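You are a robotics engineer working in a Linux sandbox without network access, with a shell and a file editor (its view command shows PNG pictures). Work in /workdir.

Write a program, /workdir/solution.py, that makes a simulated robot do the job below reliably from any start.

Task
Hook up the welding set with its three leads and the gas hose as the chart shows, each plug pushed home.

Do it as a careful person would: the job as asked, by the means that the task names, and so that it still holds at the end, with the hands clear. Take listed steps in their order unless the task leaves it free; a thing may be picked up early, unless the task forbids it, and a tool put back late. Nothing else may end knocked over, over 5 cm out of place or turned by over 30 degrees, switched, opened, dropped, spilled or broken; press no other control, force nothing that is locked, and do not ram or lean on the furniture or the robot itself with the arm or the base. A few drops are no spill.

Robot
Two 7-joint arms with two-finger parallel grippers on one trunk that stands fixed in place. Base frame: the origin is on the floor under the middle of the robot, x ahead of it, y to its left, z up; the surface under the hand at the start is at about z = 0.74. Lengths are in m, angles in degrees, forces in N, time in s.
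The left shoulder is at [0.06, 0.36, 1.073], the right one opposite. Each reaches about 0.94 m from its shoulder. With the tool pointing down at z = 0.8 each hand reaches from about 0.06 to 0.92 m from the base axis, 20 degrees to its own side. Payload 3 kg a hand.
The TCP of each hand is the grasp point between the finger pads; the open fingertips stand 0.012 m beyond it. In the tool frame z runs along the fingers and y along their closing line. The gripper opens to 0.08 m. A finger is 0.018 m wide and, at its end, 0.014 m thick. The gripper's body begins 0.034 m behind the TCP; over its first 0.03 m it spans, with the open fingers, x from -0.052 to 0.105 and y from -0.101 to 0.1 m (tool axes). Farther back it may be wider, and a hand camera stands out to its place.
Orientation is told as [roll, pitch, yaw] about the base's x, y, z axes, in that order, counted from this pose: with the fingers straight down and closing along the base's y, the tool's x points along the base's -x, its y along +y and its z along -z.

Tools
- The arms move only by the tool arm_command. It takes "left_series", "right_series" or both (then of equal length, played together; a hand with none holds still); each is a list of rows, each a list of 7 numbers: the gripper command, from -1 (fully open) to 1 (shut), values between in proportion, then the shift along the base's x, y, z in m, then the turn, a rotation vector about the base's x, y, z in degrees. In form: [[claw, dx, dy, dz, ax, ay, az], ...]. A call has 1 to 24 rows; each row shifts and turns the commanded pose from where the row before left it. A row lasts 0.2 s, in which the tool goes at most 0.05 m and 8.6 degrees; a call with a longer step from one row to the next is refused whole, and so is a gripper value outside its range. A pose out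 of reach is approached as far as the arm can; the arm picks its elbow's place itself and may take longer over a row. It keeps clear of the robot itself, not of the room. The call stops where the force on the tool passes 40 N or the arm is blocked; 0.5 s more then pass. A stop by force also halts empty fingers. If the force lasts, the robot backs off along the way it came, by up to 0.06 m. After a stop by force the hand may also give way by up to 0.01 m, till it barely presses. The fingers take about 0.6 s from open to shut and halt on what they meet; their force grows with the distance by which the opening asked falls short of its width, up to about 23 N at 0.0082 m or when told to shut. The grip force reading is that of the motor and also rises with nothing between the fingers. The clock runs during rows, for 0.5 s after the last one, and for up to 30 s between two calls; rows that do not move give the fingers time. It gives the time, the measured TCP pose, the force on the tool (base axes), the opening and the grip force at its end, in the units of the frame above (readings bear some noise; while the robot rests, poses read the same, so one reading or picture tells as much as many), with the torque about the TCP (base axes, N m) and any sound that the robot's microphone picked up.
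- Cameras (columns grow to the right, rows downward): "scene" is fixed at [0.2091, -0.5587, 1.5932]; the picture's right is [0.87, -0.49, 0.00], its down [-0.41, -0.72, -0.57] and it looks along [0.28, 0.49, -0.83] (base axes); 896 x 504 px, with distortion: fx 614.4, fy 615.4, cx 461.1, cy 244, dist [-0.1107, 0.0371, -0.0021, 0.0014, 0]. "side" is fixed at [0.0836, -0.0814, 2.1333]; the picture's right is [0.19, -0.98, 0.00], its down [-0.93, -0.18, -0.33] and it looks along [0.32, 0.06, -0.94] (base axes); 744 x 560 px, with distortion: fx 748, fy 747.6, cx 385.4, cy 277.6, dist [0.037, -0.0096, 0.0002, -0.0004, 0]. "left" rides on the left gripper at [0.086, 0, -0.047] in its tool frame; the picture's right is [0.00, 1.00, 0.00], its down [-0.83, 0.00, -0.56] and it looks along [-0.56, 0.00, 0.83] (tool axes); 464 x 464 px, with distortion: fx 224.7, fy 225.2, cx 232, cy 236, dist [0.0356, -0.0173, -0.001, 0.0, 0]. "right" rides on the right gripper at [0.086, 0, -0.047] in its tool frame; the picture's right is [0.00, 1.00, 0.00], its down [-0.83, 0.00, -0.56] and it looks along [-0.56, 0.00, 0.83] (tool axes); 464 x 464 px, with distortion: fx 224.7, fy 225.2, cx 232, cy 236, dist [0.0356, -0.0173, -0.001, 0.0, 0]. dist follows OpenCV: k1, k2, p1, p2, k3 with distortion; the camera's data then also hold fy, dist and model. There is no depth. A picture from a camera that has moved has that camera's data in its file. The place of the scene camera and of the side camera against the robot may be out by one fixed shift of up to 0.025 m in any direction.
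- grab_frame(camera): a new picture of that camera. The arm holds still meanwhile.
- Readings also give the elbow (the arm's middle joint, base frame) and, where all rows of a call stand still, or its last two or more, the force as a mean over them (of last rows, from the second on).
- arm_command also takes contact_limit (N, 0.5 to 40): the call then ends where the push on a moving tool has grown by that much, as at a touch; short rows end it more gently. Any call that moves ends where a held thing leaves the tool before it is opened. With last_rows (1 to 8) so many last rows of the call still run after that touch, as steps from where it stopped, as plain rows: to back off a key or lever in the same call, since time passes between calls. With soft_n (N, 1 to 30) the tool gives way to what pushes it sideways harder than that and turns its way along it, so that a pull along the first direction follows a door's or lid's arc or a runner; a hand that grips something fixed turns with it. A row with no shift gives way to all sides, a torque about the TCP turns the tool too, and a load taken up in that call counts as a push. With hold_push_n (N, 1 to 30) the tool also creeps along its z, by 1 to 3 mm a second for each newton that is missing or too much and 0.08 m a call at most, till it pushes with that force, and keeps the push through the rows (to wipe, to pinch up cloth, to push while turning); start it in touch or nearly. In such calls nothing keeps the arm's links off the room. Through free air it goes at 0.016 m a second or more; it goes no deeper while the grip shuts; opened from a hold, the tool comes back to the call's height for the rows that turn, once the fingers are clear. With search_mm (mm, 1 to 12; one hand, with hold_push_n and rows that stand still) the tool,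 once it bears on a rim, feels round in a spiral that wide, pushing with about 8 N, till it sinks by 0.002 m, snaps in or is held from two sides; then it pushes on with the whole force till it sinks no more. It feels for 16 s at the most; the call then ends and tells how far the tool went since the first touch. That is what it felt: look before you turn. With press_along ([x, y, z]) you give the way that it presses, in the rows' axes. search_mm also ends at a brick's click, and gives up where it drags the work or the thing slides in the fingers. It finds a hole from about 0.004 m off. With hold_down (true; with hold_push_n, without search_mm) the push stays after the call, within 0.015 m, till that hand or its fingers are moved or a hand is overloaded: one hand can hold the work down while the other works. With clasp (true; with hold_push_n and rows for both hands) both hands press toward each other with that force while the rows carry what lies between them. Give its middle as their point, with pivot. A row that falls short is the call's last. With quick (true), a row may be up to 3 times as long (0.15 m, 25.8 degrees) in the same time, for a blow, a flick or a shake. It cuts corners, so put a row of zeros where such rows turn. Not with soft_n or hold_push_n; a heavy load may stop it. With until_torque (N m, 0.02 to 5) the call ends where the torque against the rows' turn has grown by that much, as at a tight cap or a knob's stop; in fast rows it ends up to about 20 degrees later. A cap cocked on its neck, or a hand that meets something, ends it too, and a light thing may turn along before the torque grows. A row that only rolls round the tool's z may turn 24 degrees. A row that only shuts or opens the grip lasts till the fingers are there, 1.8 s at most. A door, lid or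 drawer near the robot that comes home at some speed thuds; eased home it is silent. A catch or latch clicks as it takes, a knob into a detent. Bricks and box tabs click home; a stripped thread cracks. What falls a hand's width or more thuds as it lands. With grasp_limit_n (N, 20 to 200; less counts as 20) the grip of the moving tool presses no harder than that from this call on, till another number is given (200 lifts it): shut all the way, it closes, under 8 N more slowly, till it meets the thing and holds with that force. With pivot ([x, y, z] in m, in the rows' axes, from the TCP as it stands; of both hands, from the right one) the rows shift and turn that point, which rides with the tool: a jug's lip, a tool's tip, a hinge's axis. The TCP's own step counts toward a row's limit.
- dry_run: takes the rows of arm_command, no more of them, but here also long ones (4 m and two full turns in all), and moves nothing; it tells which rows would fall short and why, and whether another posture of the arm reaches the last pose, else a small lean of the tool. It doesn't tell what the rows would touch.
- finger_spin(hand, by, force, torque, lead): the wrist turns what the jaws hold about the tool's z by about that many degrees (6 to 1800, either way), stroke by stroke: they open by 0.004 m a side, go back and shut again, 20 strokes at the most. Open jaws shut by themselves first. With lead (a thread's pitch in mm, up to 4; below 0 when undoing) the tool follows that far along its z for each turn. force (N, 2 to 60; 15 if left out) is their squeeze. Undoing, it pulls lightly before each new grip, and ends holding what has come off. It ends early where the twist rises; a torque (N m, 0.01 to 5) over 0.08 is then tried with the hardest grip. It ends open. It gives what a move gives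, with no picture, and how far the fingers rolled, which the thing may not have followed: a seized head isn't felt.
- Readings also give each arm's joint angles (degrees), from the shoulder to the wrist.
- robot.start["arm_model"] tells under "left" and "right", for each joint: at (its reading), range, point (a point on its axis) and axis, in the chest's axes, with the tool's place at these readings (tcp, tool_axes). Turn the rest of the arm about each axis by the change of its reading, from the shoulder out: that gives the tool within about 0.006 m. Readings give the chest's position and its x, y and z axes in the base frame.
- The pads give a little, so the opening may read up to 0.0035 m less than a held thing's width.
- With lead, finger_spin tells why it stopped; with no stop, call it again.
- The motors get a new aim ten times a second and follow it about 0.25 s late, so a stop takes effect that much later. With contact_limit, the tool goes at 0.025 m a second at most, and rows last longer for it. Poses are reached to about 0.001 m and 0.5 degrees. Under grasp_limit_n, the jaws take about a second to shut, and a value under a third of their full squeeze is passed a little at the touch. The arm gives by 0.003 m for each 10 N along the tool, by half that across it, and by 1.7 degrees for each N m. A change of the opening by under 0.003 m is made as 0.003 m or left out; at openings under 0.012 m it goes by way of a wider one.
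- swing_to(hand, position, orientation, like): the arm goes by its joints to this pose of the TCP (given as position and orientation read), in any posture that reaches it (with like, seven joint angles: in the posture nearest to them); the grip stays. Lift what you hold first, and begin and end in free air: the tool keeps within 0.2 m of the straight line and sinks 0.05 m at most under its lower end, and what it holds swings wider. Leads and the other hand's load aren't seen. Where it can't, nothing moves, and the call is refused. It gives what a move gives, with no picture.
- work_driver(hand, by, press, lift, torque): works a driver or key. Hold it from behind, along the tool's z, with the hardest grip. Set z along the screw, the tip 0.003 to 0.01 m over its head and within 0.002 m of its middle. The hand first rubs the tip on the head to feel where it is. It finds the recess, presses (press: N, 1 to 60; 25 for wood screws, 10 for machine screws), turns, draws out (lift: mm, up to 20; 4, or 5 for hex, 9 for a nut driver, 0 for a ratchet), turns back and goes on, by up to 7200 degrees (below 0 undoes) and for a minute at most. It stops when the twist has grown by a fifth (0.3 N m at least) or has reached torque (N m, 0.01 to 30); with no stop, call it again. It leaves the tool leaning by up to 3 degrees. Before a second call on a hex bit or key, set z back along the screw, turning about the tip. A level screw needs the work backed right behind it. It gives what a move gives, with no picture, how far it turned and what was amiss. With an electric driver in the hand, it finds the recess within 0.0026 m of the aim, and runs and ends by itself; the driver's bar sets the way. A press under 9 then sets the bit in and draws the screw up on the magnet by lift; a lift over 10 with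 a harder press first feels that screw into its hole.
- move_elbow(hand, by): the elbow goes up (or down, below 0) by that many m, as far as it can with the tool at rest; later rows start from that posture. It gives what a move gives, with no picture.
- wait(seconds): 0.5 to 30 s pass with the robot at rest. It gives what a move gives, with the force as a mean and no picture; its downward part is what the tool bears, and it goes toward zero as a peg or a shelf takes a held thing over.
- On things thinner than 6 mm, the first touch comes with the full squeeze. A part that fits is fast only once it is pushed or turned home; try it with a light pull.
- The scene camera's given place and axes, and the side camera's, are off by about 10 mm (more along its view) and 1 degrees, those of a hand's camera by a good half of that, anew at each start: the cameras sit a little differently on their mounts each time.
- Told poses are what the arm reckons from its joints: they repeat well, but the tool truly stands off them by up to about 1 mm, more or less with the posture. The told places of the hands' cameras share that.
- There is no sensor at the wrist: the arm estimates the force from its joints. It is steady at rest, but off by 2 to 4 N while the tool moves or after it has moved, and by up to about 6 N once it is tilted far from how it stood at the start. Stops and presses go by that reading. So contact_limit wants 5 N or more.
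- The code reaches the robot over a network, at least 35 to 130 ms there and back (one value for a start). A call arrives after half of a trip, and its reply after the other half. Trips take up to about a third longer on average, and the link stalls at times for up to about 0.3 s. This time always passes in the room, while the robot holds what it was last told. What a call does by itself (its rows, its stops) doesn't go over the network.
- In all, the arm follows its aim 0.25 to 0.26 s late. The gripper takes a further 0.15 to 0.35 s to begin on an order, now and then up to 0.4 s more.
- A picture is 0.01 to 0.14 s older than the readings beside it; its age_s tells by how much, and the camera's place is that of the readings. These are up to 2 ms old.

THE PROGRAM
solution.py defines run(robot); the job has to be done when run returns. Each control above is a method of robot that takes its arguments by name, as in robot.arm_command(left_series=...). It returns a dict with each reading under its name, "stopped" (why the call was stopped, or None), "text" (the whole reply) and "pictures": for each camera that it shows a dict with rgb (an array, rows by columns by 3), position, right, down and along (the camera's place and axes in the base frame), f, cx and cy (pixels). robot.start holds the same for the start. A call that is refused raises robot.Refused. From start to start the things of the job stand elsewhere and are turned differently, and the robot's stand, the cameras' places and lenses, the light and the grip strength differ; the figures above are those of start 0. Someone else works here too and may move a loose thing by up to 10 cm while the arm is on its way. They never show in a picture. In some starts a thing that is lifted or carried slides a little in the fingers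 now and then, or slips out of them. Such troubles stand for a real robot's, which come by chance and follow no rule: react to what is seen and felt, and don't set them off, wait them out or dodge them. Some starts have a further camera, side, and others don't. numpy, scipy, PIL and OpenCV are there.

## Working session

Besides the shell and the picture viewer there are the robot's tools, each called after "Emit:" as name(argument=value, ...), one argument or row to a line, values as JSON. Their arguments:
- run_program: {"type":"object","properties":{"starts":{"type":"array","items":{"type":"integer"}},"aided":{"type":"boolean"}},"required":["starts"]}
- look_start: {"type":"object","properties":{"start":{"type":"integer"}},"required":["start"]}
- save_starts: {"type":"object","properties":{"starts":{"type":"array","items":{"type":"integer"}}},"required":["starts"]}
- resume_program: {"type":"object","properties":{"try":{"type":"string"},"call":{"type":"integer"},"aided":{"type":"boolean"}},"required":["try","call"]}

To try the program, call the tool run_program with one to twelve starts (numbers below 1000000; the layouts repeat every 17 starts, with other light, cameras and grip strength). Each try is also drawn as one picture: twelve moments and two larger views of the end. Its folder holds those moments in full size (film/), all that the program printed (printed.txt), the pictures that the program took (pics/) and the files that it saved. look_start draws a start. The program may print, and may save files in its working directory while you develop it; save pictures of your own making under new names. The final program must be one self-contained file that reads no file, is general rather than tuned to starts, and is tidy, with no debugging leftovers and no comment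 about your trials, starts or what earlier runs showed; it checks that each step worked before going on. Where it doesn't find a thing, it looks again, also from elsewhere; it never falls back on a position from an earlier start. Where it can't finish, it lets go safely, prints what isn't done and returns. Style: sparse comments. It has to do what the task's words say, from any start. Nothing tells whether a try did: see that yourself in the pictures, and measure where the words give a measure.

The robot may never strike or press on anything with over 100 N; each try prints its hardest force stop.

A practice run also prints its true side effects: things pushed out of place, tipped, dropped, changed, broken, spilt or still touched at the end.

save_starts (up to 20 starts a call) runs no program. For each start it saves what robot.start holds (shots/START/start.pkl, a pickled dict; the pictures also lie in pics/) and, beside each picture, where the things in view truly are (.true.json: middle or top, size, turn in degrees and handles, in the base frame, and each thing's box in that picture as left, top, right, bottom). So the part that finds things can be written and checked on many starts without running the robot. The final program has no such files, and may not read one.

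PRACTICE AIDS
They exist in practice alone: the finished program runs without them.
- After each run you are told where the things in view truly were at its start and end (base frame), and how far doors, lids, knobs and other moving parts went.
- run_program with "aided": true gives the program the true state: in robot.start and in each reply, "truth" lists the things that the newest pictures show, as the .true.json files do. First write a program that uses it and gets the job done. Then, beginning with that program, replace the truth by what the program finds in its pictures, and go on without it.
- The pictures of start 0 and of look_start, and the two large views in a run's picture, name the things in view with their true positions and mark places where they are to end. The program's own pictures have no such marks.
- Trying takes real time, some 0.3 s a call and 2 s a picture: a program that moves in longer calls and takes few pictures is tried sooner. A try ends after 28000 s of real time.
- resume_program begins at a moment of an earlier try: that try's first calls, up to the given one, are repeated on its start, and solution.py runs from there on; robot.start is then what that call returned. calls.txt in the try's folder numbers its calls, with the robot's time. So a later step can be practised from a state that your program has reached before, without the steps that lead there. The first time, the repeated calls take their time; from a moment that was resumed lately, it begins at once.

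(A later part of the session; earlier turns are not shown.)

```bash
cd /workdir; ls; ls runs; wc -l src/*.py; cat build.sh lg.sh
```

```text
__pycache__
build.sh
cam.py
dev.py
ds.py
lg.sh
lib0.py
mont.py
off.py
pics
runs
shots
solution.py
src
start0
t_ba.py
t_ba2.py
t_chart.py
t_close.py
t_col.py
t_lead.py
t_ortho.py
t_plan.py
t_tune.py
t_v.py
t_zoom.py
util.py
v
002_start0
003_start0
004_start0
005_start0
005_start14
005_start2
006_start0
007_start0
008_start0
009_start0
010_start0
011_start1
012_start0
012_start2
012_start3
012_start4
012_start5
012_start8
013_start10
013_start11
013_start12
013_start13
013_start14
013_start15
013_start16
013_start6
013_start7
013_start9
014_start0
014_start10
014_start6
015_start6
016_start6
017_start0
017_start10
017_start11
017_start6
   90 src/a_base.py
   27 src/b2_chart.py
  108 src/b_sockets.py
  152 src/c_leads.py
   39 src/d_kin.py
   96 src/e_arms.py
  167 src/f_plan.py
  155 src/g_job.py
   13 src/x_1.py
   12 src/x_2.py
   22 src/x_exp.py
   36 src/x_survey.py
   47 src/z_dev.py
  964 total
#!/bin/sh
cd /workdir
P="src/a_base.py src/b_sockets.py src/b2_chart.py src/c_leads.py src/e_arms.py src/f_plan.py src/g_job.py"
cat $P src/z_dev.py > dev.py
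if [ "$1" = final ]; then cat $P | grep -v '#dev$' > solution.py; else cat dev.py $1 > solution.py; fi
python3 -m py_compile solution.py && wc -l solution.py
#!/bin/sh
# lg.sh run n  : n-th job of a run
awk -v n=$2 '/^JOB/{k++} k==n&&!d{print} k==n&&/^RESULT/{d=1}' runs/$1/log.txt | cut -c1-${3:-170}
```

```bash
cd /workdir; cat src/a_base.py src/b_sockets.py src/b2_chart.py
```

```text
"""Hooks up the welding set: both plugs of each lead go into the sockets that the chart gives them."""
import itertools
import math
from collections import Counter

import cv2
import numpy as np
from scipy import ndimage
from scipy.optimize import least_squares
from scipy.signal import find_peaks
from scipy.spatial.transform import Rotation

HANDS = ("left", "right")
SIDE = {"left": 1.0, "right": -1.0}
OTHER = {"left": "right", "right": "left"}
DOWN = np.diag([-1.0, 1.0, -1.0])
UP = np.array([0.0, 0.0, 1.0])
COLOURS = ("black", "red", "yellow", "blue")
TABLE_Z = 0.74
SOCKET_RISE = 0.05


def unit(v):
    return np.asarray(v, float) / np.linalg.norm(v)


def turn(axis, degrees):
    return Rotation.from_rotvec(unit(axis) * degrees, degrees=True).as_matrix()


def twist_between(axes, goal_axes):
    return Rotation.from_matrix(goal_axes @ axes.T).as_rotvec(degrees=True)


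def attitude(yaw=0.0, tilt=0.0, lean=0.0):
    """Tool axes: fingers tilted ahead by tilt, hand leaning to the left by lean, all turned by yaw."""
    return turn(UP, yaw) @ turn((1, 0, 0), -lean) @ turn((0, 1, 0), -tilt) @ DOWN


def heading(yaw):
    return np.array([math.cos(math.radians(yaw)), math.sin(math.radians(yaw)), 0.0])


def yaw_of(v):
    return math.degrees(math.atan2(v[1], v[0]))


def ramp(value, low, high):
    return np.clip((value - low) / (high - low), 0, 1)


def grid(xs, ys, zs):
    return np.stack(np.meshgrid(xs, ys, zs, indexing="ij"), -1)


class View:
    """An undistorted picture with its camera; mount is the camera's offset (shift, turn) in its own axes."""

    def __init__(self, picture, hand, mount):
        self.hand = hand
        self.focal = picture["f"]
        self.lens = np.array([[picture["f"], 0, picture["cx"]], [0, picture.get("fy", picture["f"]), picture["cy"]], [0, 0, 1]])
        rgb = np.ascontiguousarray(picture["rgb"])
        self.size = rgb.shape[1::-1]
        maps = cv2.initUndistortRectifyMap(self.lens, np.array(picture.get("dist", np.zeros(5)), float), None,
                                           self.lens, self.size, cv2.CV_32FC1)
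        self.rgb = cv2.remap(rgb, *maps, cv2.INTER_CUBIC, borderMode=cv2.BORDER_REPLICATE)
        self.told_place = np.array(picture["position"], float)
        u, _, vt = np.linalg.svd(np.array([picture["right"], picture["down"], picture["along"]], float).T)
        self.told_axes = u @ vt
        self.remount(mount)

    def remount(self, mount):
        self.place = self.told_place + self.told_axes @ mount[:3]
        self.axes = self.told_axes @ Rotation.from_rotvec(mount[3:]).as_matrix()

    def project(self, points):
        q = (np.asarray(points, float) - self.place) @ (self.axes @ self.lens.T)
        return np.where(q[..., 2:] > 1e-3, q[..., :2] / np.maximum(q[..., 2:], 1e-3), -1e3)

    def rays(self):
        cols, rows = np.meshgrid(np.arange(self.size[0]), np.arange(self.size[1]))
        return np.stack([cols, rows, np.ones_like(cols)], -1) @ (self.axes @ np.linalg.inv(self.lens)).T

    def shows(self, pixels, margin=0):
        return ((pixels >= margin) & (pixels <= np.array(self.size) - 1 - margin)).all(-1)

    def sample(self, image, points):
        pixels = self.project(points).astype(np.float32)
        return cv2.remap(image, pixels[..., 0], pixels[..., 1], cv2.INTER_LINEAR)


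# Sockets: a brass ring inside a printed white ring

RING_RADIUS, BRASS_RADIUS, HOLE_RADII = 0.0159, 0.0097, (0.0042, 0.0064)
AHEAD = np.array([1.0, 0.0, 0.0])


def socket_pattern(step, blur, hole):
    half = int(round(0.0185 / step))
    fine = (np.arange(-half * 4 - 1.5, half * 4 + 2)) * step / 4
    radius = np.hypot(*np.meshgrid(fine, fine))
    pattern = ((np.abs(radius - RING_RADIUS) < 0.00065) | ((radius > hole) & (radius < BRASS_RADIUS)))
    pattern = cv2.resize(pattern.astype(np.float32), (2 * half + 1,) * 2, interpolation=cv2.INTER_AREA)
    return cv2.GaussianBlur(pattern, (0, 0), blur / step)


def panel_grid(middle, normal, across, upward):
    left = np.cross(UP, normal)
    return middle + across[None, :, None] * left + upward[:, None, None] * UP


def brightness(view):
    return view.rgb[..., :2].astype(np.float32).mean(-1)


def centre_socket(view, guess, normal, reach):
    """Match quality and picture position of the socket that is expected near guess."""
    step, pixel = 0.0005, view.project(guess)
    if not view.shows(pixel, 12):
        return 0.0, pixel
    blur = 0.7 * np.linalg.norm(guess - view.place) / view.focal
    patterns = [socket_pattern(step, blur, hole) for hole in HOLE_RADII]
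    half = len(patterns[0]) // 2 + int(reach / step)
    span = np.arange(-half, half + 1) * step
    patch = view.sample(brightness(view), panel_grid(guess, normal, span, span))
    match = max((cv2.matchTemplate(patch, pattern, cv2.TM_CCOEFF_NORMED) for pattern in patterns), key=np.max)
    row, col = np.unravel_index(match.argmax(), match.shape)
    if not (0 < row < len(match) - 1 and 0 < col < len(match) - 1):
        return 0.0, pixel
    offset = []
    for index, (a, b, c) in ((col, match[row, col - 1:col + 2]), (row, match[row - 1:row + 2, col])):
        offset.append((index - len(match) // 2 + 0.5 * (a - c) / min(a - 2 * b + c, -1e-9)) * step)
    point = panel_grid(guess, normal, np.array(offset[:1]), np.array(offset[1:]))[0, 0]
    return float(match[row, col]), view.project(point)


def spot_sockets(view, nearest, farthest):
    """Rough places of the sockets in a picture that lie between these x."""
    step, height, gray = 0.00125, TABLE_Z + SOCKET_RISE, brightness(view)
    xs, ys = np.arange(nearest, farthest, 0.002), np.arange(-0.4, 0.4, step)
    scores = []
    for x in xs:
        middle = np.array([x, view.place[1], height])
        pattern = socket_pattern(step, 0.8 * np.linalg.norm(middle - view.place) / view.focal, np.mean(HOLE_RADII))
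        span = (np.arange(len(pattern)) - len(pattern) // 2) * step
        strip = view.sample(gray, panel_grid(middle, AHEAD, ys, span))
        scores.append(np.pad(cv2.matchTemplate(strip, pattern, cv2.TM_CCOEFF_NORMED)[0], len(pattern) // 2))
    scores = np.array(scores)
    peaks = (scores == ndimage.maximum_filter(scores, (19, 29))) & (scores > 0.6)
    rough = [np.array([xs[i], view.place[1] + ys[j], height]) for i, j in zip(*np.nonzero(peaks))]
    return [point for point in rough if centre_socket(view, point, AHEAD, 0.003)[0] > 0.78]


def merge_sockets(points):
    """Sightings merged into one row, from left to right, with the number of sightings of each."""
    points = np.array(points)
    points = points[np.abs(points[:, 0] - np.median(points[:, 0])) < 0.045]
    points = points[np.argsort(-points[:, 1])]
    groups = np.split(points, np.nonzero(-np.diff(points[:, 1]) > 0.025)[0] + 1)
    return np.array([np.median(group, 0) for group in groups]), np.array([len(group) for group in groups])


def row_normal(sockets):
    slope = np.polyfit(sockets[:, 1], sockets[:, 0], 1)[0]
    return unit([1.0, -slope, 0.0])


def adjust(views, sockets):
    """Fits the sockets' places and both cameras' mounts to all sightings."""
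    mounts = {hand: np.zeros(6) for hand in HANDS}
    spread = np.array([0.006] * 3 + [0.012] * 3)
    for reach, least in ((0.016, 0.7), (0.004, 0.82)):
        normal = AHEAD if reach > 0.01 else row_normal(sockets)
        seen = []
        for view in views:
            view.remount(mounts[view.hand])
            found = [(k, *centre_socket(view, socket, normal, reach)) for k, socket in enumerate(sockets)]
            found = [(k, pixel) for k, quality, pixel in found if quality > least]
            if found:
                seen.append((view, [k for k, _ in found], np.array([pixel for _, pixel in found])))
        first = sockets

        def errors(values):
            points = values[12:].reshape(-1, 3)
            parts = [values[:6] / spread, values[6:12] / spread, (points - first).ravel() / 0.03]
            for view, which, pixels in seen:
                view.remount(values[:6] if view.hand == HANDS[0] else values[6:12])
                scale = np.linalg.norm(points[which] - view.place, axis=1)[:, None] / view.focal
                parts.append(((view.project(points[which]) - pixels) / (0.3 + 0.0004 / scale)).ravel())
            return np.concatenate(parts)

        start = np.concatenate([mounts[hand] for hand in HANDS] + [sockets.ravel()])
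        fit = least_squares(errors, start, loss="soft_l1", f_scale=2.0, x_scale=0.001)
        mounts = dict(zip(HANDS, (fit.x[:6], fit.x[6:12])))
        sockets = fit.x[12:].reshape(-1, 3)
    sightings = np.bincount(np.concatenate([which for _, which, _ in seen]), minlength=len(sockets))
    return sockets, mounts, sightings, float(np.sqrt(np.mean(fit.fun ** 2)))


# Chart: one coloured stroke under each socket's name, spaced like the sockets

def ink_name(tint):
    red, green, blue = np.log(tint + 0.05)
    strengths = {"red": red - green, "yellow": green - blue, "blue": blue - red, "black": 0.35}
    return max(strengths, key=strengths.get)


def read_chart(view, sockets):
    """The colour of the lead for each socket, or None."""
    middle = sockets.mean(0)
    sheet = grid([middle[0] + 0.25], middle[1] + np.arange(0.35, -0.35, -0.001), middle[2] + np.arange(0.1, 0.45, 0.002))
    picture = view.sample(view.rgb, sheet[0].swapaxes(0, 1)).astype(np.float32) + 4
    tints = picture / cv2.morphologyEx(picture, cv2.MORPH_CLOSE, np.ones((1, 21), np.uint8))
    spacing = (sockets[:, 1] - sockets[0, 1]) / (sockets[-1, 1] - sockets[0, 1])
    votes = Counter()
    for row in tints:
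        columns, _ = find_peaks(1 - row.min(1), height=0.45, prominence=0.3, distance=9)
        names = [ink_name(row[column]) for column in columns]
        for first in range(len(columns) - len(sockets) + 1):
            spots, wiring = columns[first:first + len(sockets)], tuple(names[first:first + len(sockets)])
            fits = np.abs((spots - spots[0]) / (spots[-1] - spots[0]) - spacing).max() < 0.04
            if fits and sorted(wiring) == sorted(COLOURS * 2):
                votes[wiring] += 1
    return next((wiring for wiring, count in votes.most_common(1) if count >= 3), None)
```

```bash
cd /workdir; cat src/c_leads.py src/e_arms.py
```

```text
# Leads: colour against the bench top, carved out in space; plugs by their outline

PLUG_RADIUS = {"black": 0.010, "red": 0.010, "yellow": 0.0095, "blue": 0.0085}
PIN_LENGTH = {"black": 0.014, "red": 0.014, "yellow": 0.011, "blue": 0.015}
BODY_LENGTH, PLUG_LENGTH, CABLE_RADIUS = 0.0325, 0.0425, 0.0035
FINGER_SLOPE, EDGE = 0.26, 0.0014
CELL = 0.002


def disc(radius):
    return cv2.getStructuringElement(cv2.MORPH_ELLIPSE, (2 * radius + 1,) * 2)


def bench_colour(view, panel):
    zone = grid(panel.x - np.arange(0.02, 0.25, 0.005), panel.y + np.arange(-0.45, 0.45, 0.005), [TABLE_Z])[:, :, 0]
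    pixels = view.project(zone)
    seen = view.shows(pixels, 2) & (pixels[..., 1] < view.lens[1, 2] + FINGER_SLOPE * view.focal)
    return np.median(view.sample(view.rgb, zone)[seen], 0) if seen.any() else np.median(view.rgb, (0, 1))


def paint(view, panel):
    """Adds to a view how much each pixel shows of each lead, and where it surely shows none."""
    level = np.log(cv2.GaussianBlur(view.rgb.astype(np.float32), (0, 0), 0.6) + 2) - np.log(bench_colour(view, panel) + 2)
    warm, cool, light = level[..., 0] - level[..., 1], level[..., 2] - level[..., 1], level[..., 1]
    red = ramp(warm, 0.2, 0.55)
    yellow = ramp(-cool, 0.2, 0.55) * (1 - red)
    grey = ramp(cool - warm - 0.2 * light, 0.17, 0.41) * ramp(-light, -0.05, 0.1) * (1 - red) * (1 - yellow)
    blue = ramp(cool - warm + 0.3 * light, 0.45, 0.85)
    fringe = cv2.dilate(blue, disc(2))
    blue, black = np.maximum(blue, fringe * ramp(cool - warm, 0.2, 0.6)), grey * (1 - fringe)
    clear = 1 - np.clip(red + yellow + blue + black, 0, 1)
    rays = view.rays()
    ground_x = view.place[0] + rays[..., 0] * (TABLE_Z - view.place[2]) / np.minimum(rays[..., 2], -1e-3)
    wood = ((clear > 0.7) & (np.hypot(warm, cool) < 0.2) & (ground_x < panel.x)).astype(np.uint8)
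    backed = cv2.morphologyEx(cv2.morphologyEx(wood, cv2.MORPH_OPEN, disc(2)), cv2.MORPH_CLOSE, disc(30))
    free = (np.arange(len(rays)) < view.lens[1, 2] + FINGER_SLOPE * view.focal)[:, None]
    shares = (np.dstack([black * backed, red, yellow, blue]) * free[..., None]).astype(np.float32)
    view.leads, view.clear = shares * backed[..., None], (clear * free).astype(np.float32)
    view.signed = {colour: shares[..., k] - view.clear for k, colour in enumerate(COLOURS)}
    return view


def carve(views, panel):
    """For each colour the cells that all pictures agree its lead fills, and the cells' origin."""
    origin = np.array([panel.x - 0.36, panel.y - 0.52, TABLE_Z + 0.003])
    shape = (180, 520, 45)
    filled = np.zeros((len(COLOURS),) + shape, bool)
    for level in range(shape[2]):
        votes, doubts = np.zeros(shape[:2] + (len(COLOURS),), np.float32), np.zeros(shape[:2], np.float32)
        for view in views:
            plane = np.array([[0, CELL, 0], [CELL, 0, 0], origin + level * CELL * UP - view.place]).T
            warp = dict(M=view.lens @ view.axes.T @ plane, dsize=shape[1::-1], flags=cv2.INTER_LINEAR | cv2.WARP_INVERSE_MAP)
            votes += cv2.warpPerspective(view.leads, **warp)
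            doubts += cv2.warpPerspective(view.clear, **warp)
        filled[..., level] = np.moveaxis(votes > 1.7 + 4 * doubts[..., None], -1, 0)
    for cells in filled:
        labels, _ = ndimage.label(cells, np.ones((3, 3, 3)))
        cells &= (np.bincount(labels.ravel()) >= 60)[labels]
    return dict(zip(COLOURS, filled)), origin


class Plug:
    """face is the middle of the body's front, way points along the pin."""

    def __init__(self, colour, face, way, quality=0.0):
        self.colour, self.face, self.way, self.quality = colour, face, way, quality
        self.middle = face - way * BODY_LENGTH / 2
        self.yaw, self.pitch = yaw_of(way), math.degrees(math.asin(way[2]))


def outline(radius, faces, ways, eye):
    """Points on the plugs' outlines as seen from eye, and the outward directions there."""
    sight = faces - ways * BODY_LENGTH / 2 - eye
    sight /= np.linalg.norm(sight, axis=1)[:, None]
    across = np.cross(ways, sight)
    across /= np.linalg.norm(across, axis=1)[:, None]
    onward = np.cross(sight, across)
    rim = np.cross(across, ways) * -np.sign(np.sum(ways * sight, 1))[:, None]
    spots, outward = [], []
    for side in (across, -across):
        for back in np.linspace(0.002, BODY_LENGTH, 6):
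            spots.append(faces - back * ways + radius * side)
            outward.append(side)
        for angle in (0.6, 0.8, 1.0):
            spots.append(faces + radius * (math.cos(angle) * side + math.sin(angle) * rim))
            outward.append(onward)
        for angle in (0.35, 0.7):
            normal = math.cos(angle) * side - math.sin(angle) * onward
            spots.append(faces - BODY_LENGTH * ways + radius * normal)
            outward.append(normal)
    return np.stack(spots, 1), np.stack(outward, 1)


def match_plugs(views, colour, faces, ways):
    """How well each of these plug poses fits the pictures, up to about 1."""
    spine = faces[:, None] + ways[:, None] * np.array([-0.01, -0.025, -0.043, -0.049, -0.055, 0.021, 0.026])[:, None]
    total, known = np.zeros(len(faces)), np.zeros(len(faces))
    for view in views:
        spots, outward = outline(PLUG_RADIUS[colour], faces, ways, view.place)
        inside = view.sample(view.signed[colour], np.hstack([spots - EDGE * outward, spine[:, :5]]))
        outside = view.sample(view.signed[colour], np.hstack([spots + EDGE * outward, spine[:, 5:]]))
        total += inside.sum(1) - outside.sum(1)
        known += np.abs(inside).sum(1) + np.abs(outside).sum(1)
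    return total / (0.75 * known + 0.25 * known.max() + 10)


def fit_plug(views, colour, middle, yaw, pitch=0.0, spread=(0.004, 15.0)):
    """The plug pose near this one that fits the pictures best."""
    random = np.random.default_rng(0)
    mean = np.array([*middle, yaw, pitch])
    scatter = np.diag(np.array([spread[0]] * 3 + [spread[1]] * 2) ** 2)
    for _ in range(14):
        tries = random.multivariate_normal(mean, scatter, 160)
        tries[0] = mean
        turned, raised = np.radians(tries[:, 3]), np.radians(tries[:, 4])
        ways = np.c_[np.cos(turned) * np.cos(raised), np.sin(turned) * np.cos(raised), np.sin(raised)]
        faces = tries[:, :3] + ways * BODY_LENGTH / 2
        scores = match_plugs(views, colour, faces, ways)
        best = tries[np.argsort(-scores)[:24]]
        scatter = 0.25 * scatter + 0.75 * (best - mean).T @ (best - mean) / len(best)
        mean = best.mean(0)
    return Plug(colour, faces[0], ways[0], float(scores[0]))


def settled(plug, panel):
    """A plug whose front seems to rest on the bench, put exactly there."""
    rest = panel.bench + PLUG_RADIUS[plug.colour]
    if plug.face[2] > rest + 0.0035:
        return plug
    way = plug.way if plug.pitch < -6 and plug.middle[2] > rest + 0.001 else heading(plug.yaw)
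    return Plug(plug.colour, np.array([*plug.face[:2], rest]), way, plug.quality)


def find_plugs(views, colour, cells, origin):
    """The two plugs of a lead, or as many of them as show."""
    bulk = ndimage.gaussian_filter(cells[::2, ::2, ::2].astype(np.float32), 0.005 / (2 * CELL), mode="constant")
    peaks = np.argwhere((bulk == ndimage.maximum_filter(bulk, 11)) & (bulk > 0.3))
    points = origin + np.argwhere(cells) * CELL
    found = []
    for peak in sorted(peaks, key=lambda index: -bulk[tuple(index)])[:4]:
        middle = origin + peak * 2 * CELL
        near = points[np.linalg.norm(points - middle, axis=1) < 0.03]
        yaw = yaw_of(np.linalg.eigh(np.cov(near[:, :2].T))[1][:, -1])
        seeing = [view for view in views if view.shows(view.project(middle))]
        found += [fit_plug(seeing, colour, middle, yaw + flip) for flip in (0, 180)]
    plugs = []
    for plug in sorted(found, key=lambda plug: -plug.quality):
        if plug.quality > 0.55 and all(np.linalg.norm(plug.middle - other.middle) > 0.018 for other in plugs):
            plugs.append(plug)
    return plugs[:2]


# Arms

PARK = np.array([0.38, 0.5, 1.12])
PARK_POSTURE = [-23, -35, 0, 150, 0, 65, -23]


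class Arms:
    """Poses are pairs of TCP place and tool axes."""

    def __init__(self, robot):
        self.robot = robot
        self.state = dict(robot.start)
        self.claw = {hand: -1.0 for hand in HANDS}
        self.mount = {hand: np.zeros(6) for hand in HANDS}
        self.snaps = 0

    def call(self, name, **arguments):
        reply = getattr(self.robot, name)(**arguments)
        self.state.update(reply)
        self.snaps += any("heard" in line and "snap" in line for line in reply["text"].splitlines())
        log_call(self, name, arguments, reply)  #dev
        return reply

    def place(self, hand):
        return np.array(self.state[hand + "_position"], float)

    def axes(self, hand):
        return Rotation.from_euler("xyz", self.state[hand + "_orientation"], degrees=True).as_matrix() @ DOWN

    def force(self, hand):
        return np.array(self.state[hand + "_ft_force"], float)

    def opening(self, hand):
        return self.state[hand + "_opening"]

    def at(self, hand, pose, shift=0.003, twist=2.0):
        return (np.linalg.norm(self.place(hand) - pose[0]) < shift
                and np.linalg.norm(twist_between(self.axes(hand), pose[1])) < twist)

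    def rows(self, hand, poses, step):
        rows, place, axes = [], self.place(hand), self.axes(hand)
        for goal, goal_axes in poses:
            shift, twist = np.asarray(goal, float) - place, twist_between(axes, goal_axes)
            count = max(1, math.ceil(np.linalg.norm(shift) / step), math.ceil(np.linalg.norm(twist) / (180 * step)))
            rows += [[self.claw[hand], *(shift / count).tolist(), *(twist / count).tolist()]] * count
            place, axes = np.asarray(goal, float), goal_axes
        return rows

    def rest(self, hand, count=1):
        return [[self.claw[hand]] + [0.0] * 6] * count

    def play(self, series, **options):
        """Plays rows for one hand or both; tells whether they ran to their end."""
        length = max(len(rows) for rows in series.values())
        series = {hand + "_series": rows + self.rest(hand, length - len(rows)) for hand, rows in series.items()}
        for first in range(0, length, 24):
            if self.call("arm_command", **{name: rows[first:first + 24] for name, rows in series.items()}, **options)["stopped"]:
                return False
        return True

    def follow(self, hand, poses, step=0.045, **options):
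        return self.play({hand: self.rows(hand, poses, step) + self.rest(hand)}, **options)

    def move_both(self, poses):
        return self.play({hand: self.rows(hand, [pose], 0.045) + self.rest(hand) for hand, pose in poses.items()})

    def reaches(self, hand, poses):
        reply = self.robot.dry_run(**{hand + "_series": self.rows(hand, poses, 5.0)})
        log('   dry', hand, [v for k, v in reply.items() if 'short' in k])  #dev
        return not any("fall short" in key for key in reply)

    def set_jaws(self, hand, width):
        self.claw[hand] = float(np.clip(1 - width / 0.04, -1, 1))

    def jaws(self, hand, width):
        self.set_jaws(hand, width)
        self.play({hand: self.rest(hand, 4)})

    def park(self, *hands):
        """Takes the hands high up to their sides and the arms to their easy posture."""
        poses = {hand: (PARK * (1, SIDE[hand], 1), DOWN) for hand in hands}
        for hand in hands:
            self.set_jaws(hand, 0.08)
        self.move_both(poses)
        for hand in hands:
            off = np.abs(np.array(self.state[hand + "_joint angles"]) - PARK_POSTURE).max()
            if off > 20 or not self.at(hand, poses[hand], 0.01, 5.0):
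                try:
                    self.call("swing_to", hand=hand, position=poses[hand][0].tolist(), orientation=[0, 0, 0], like=PARK_POSTURE)
                except self.robot.Refused:
                    pass

    def look(self, hand):
        return View(self.robot.grab_frame(camera=hand)["pictures"][hand], hand, self.mount[hand])
```

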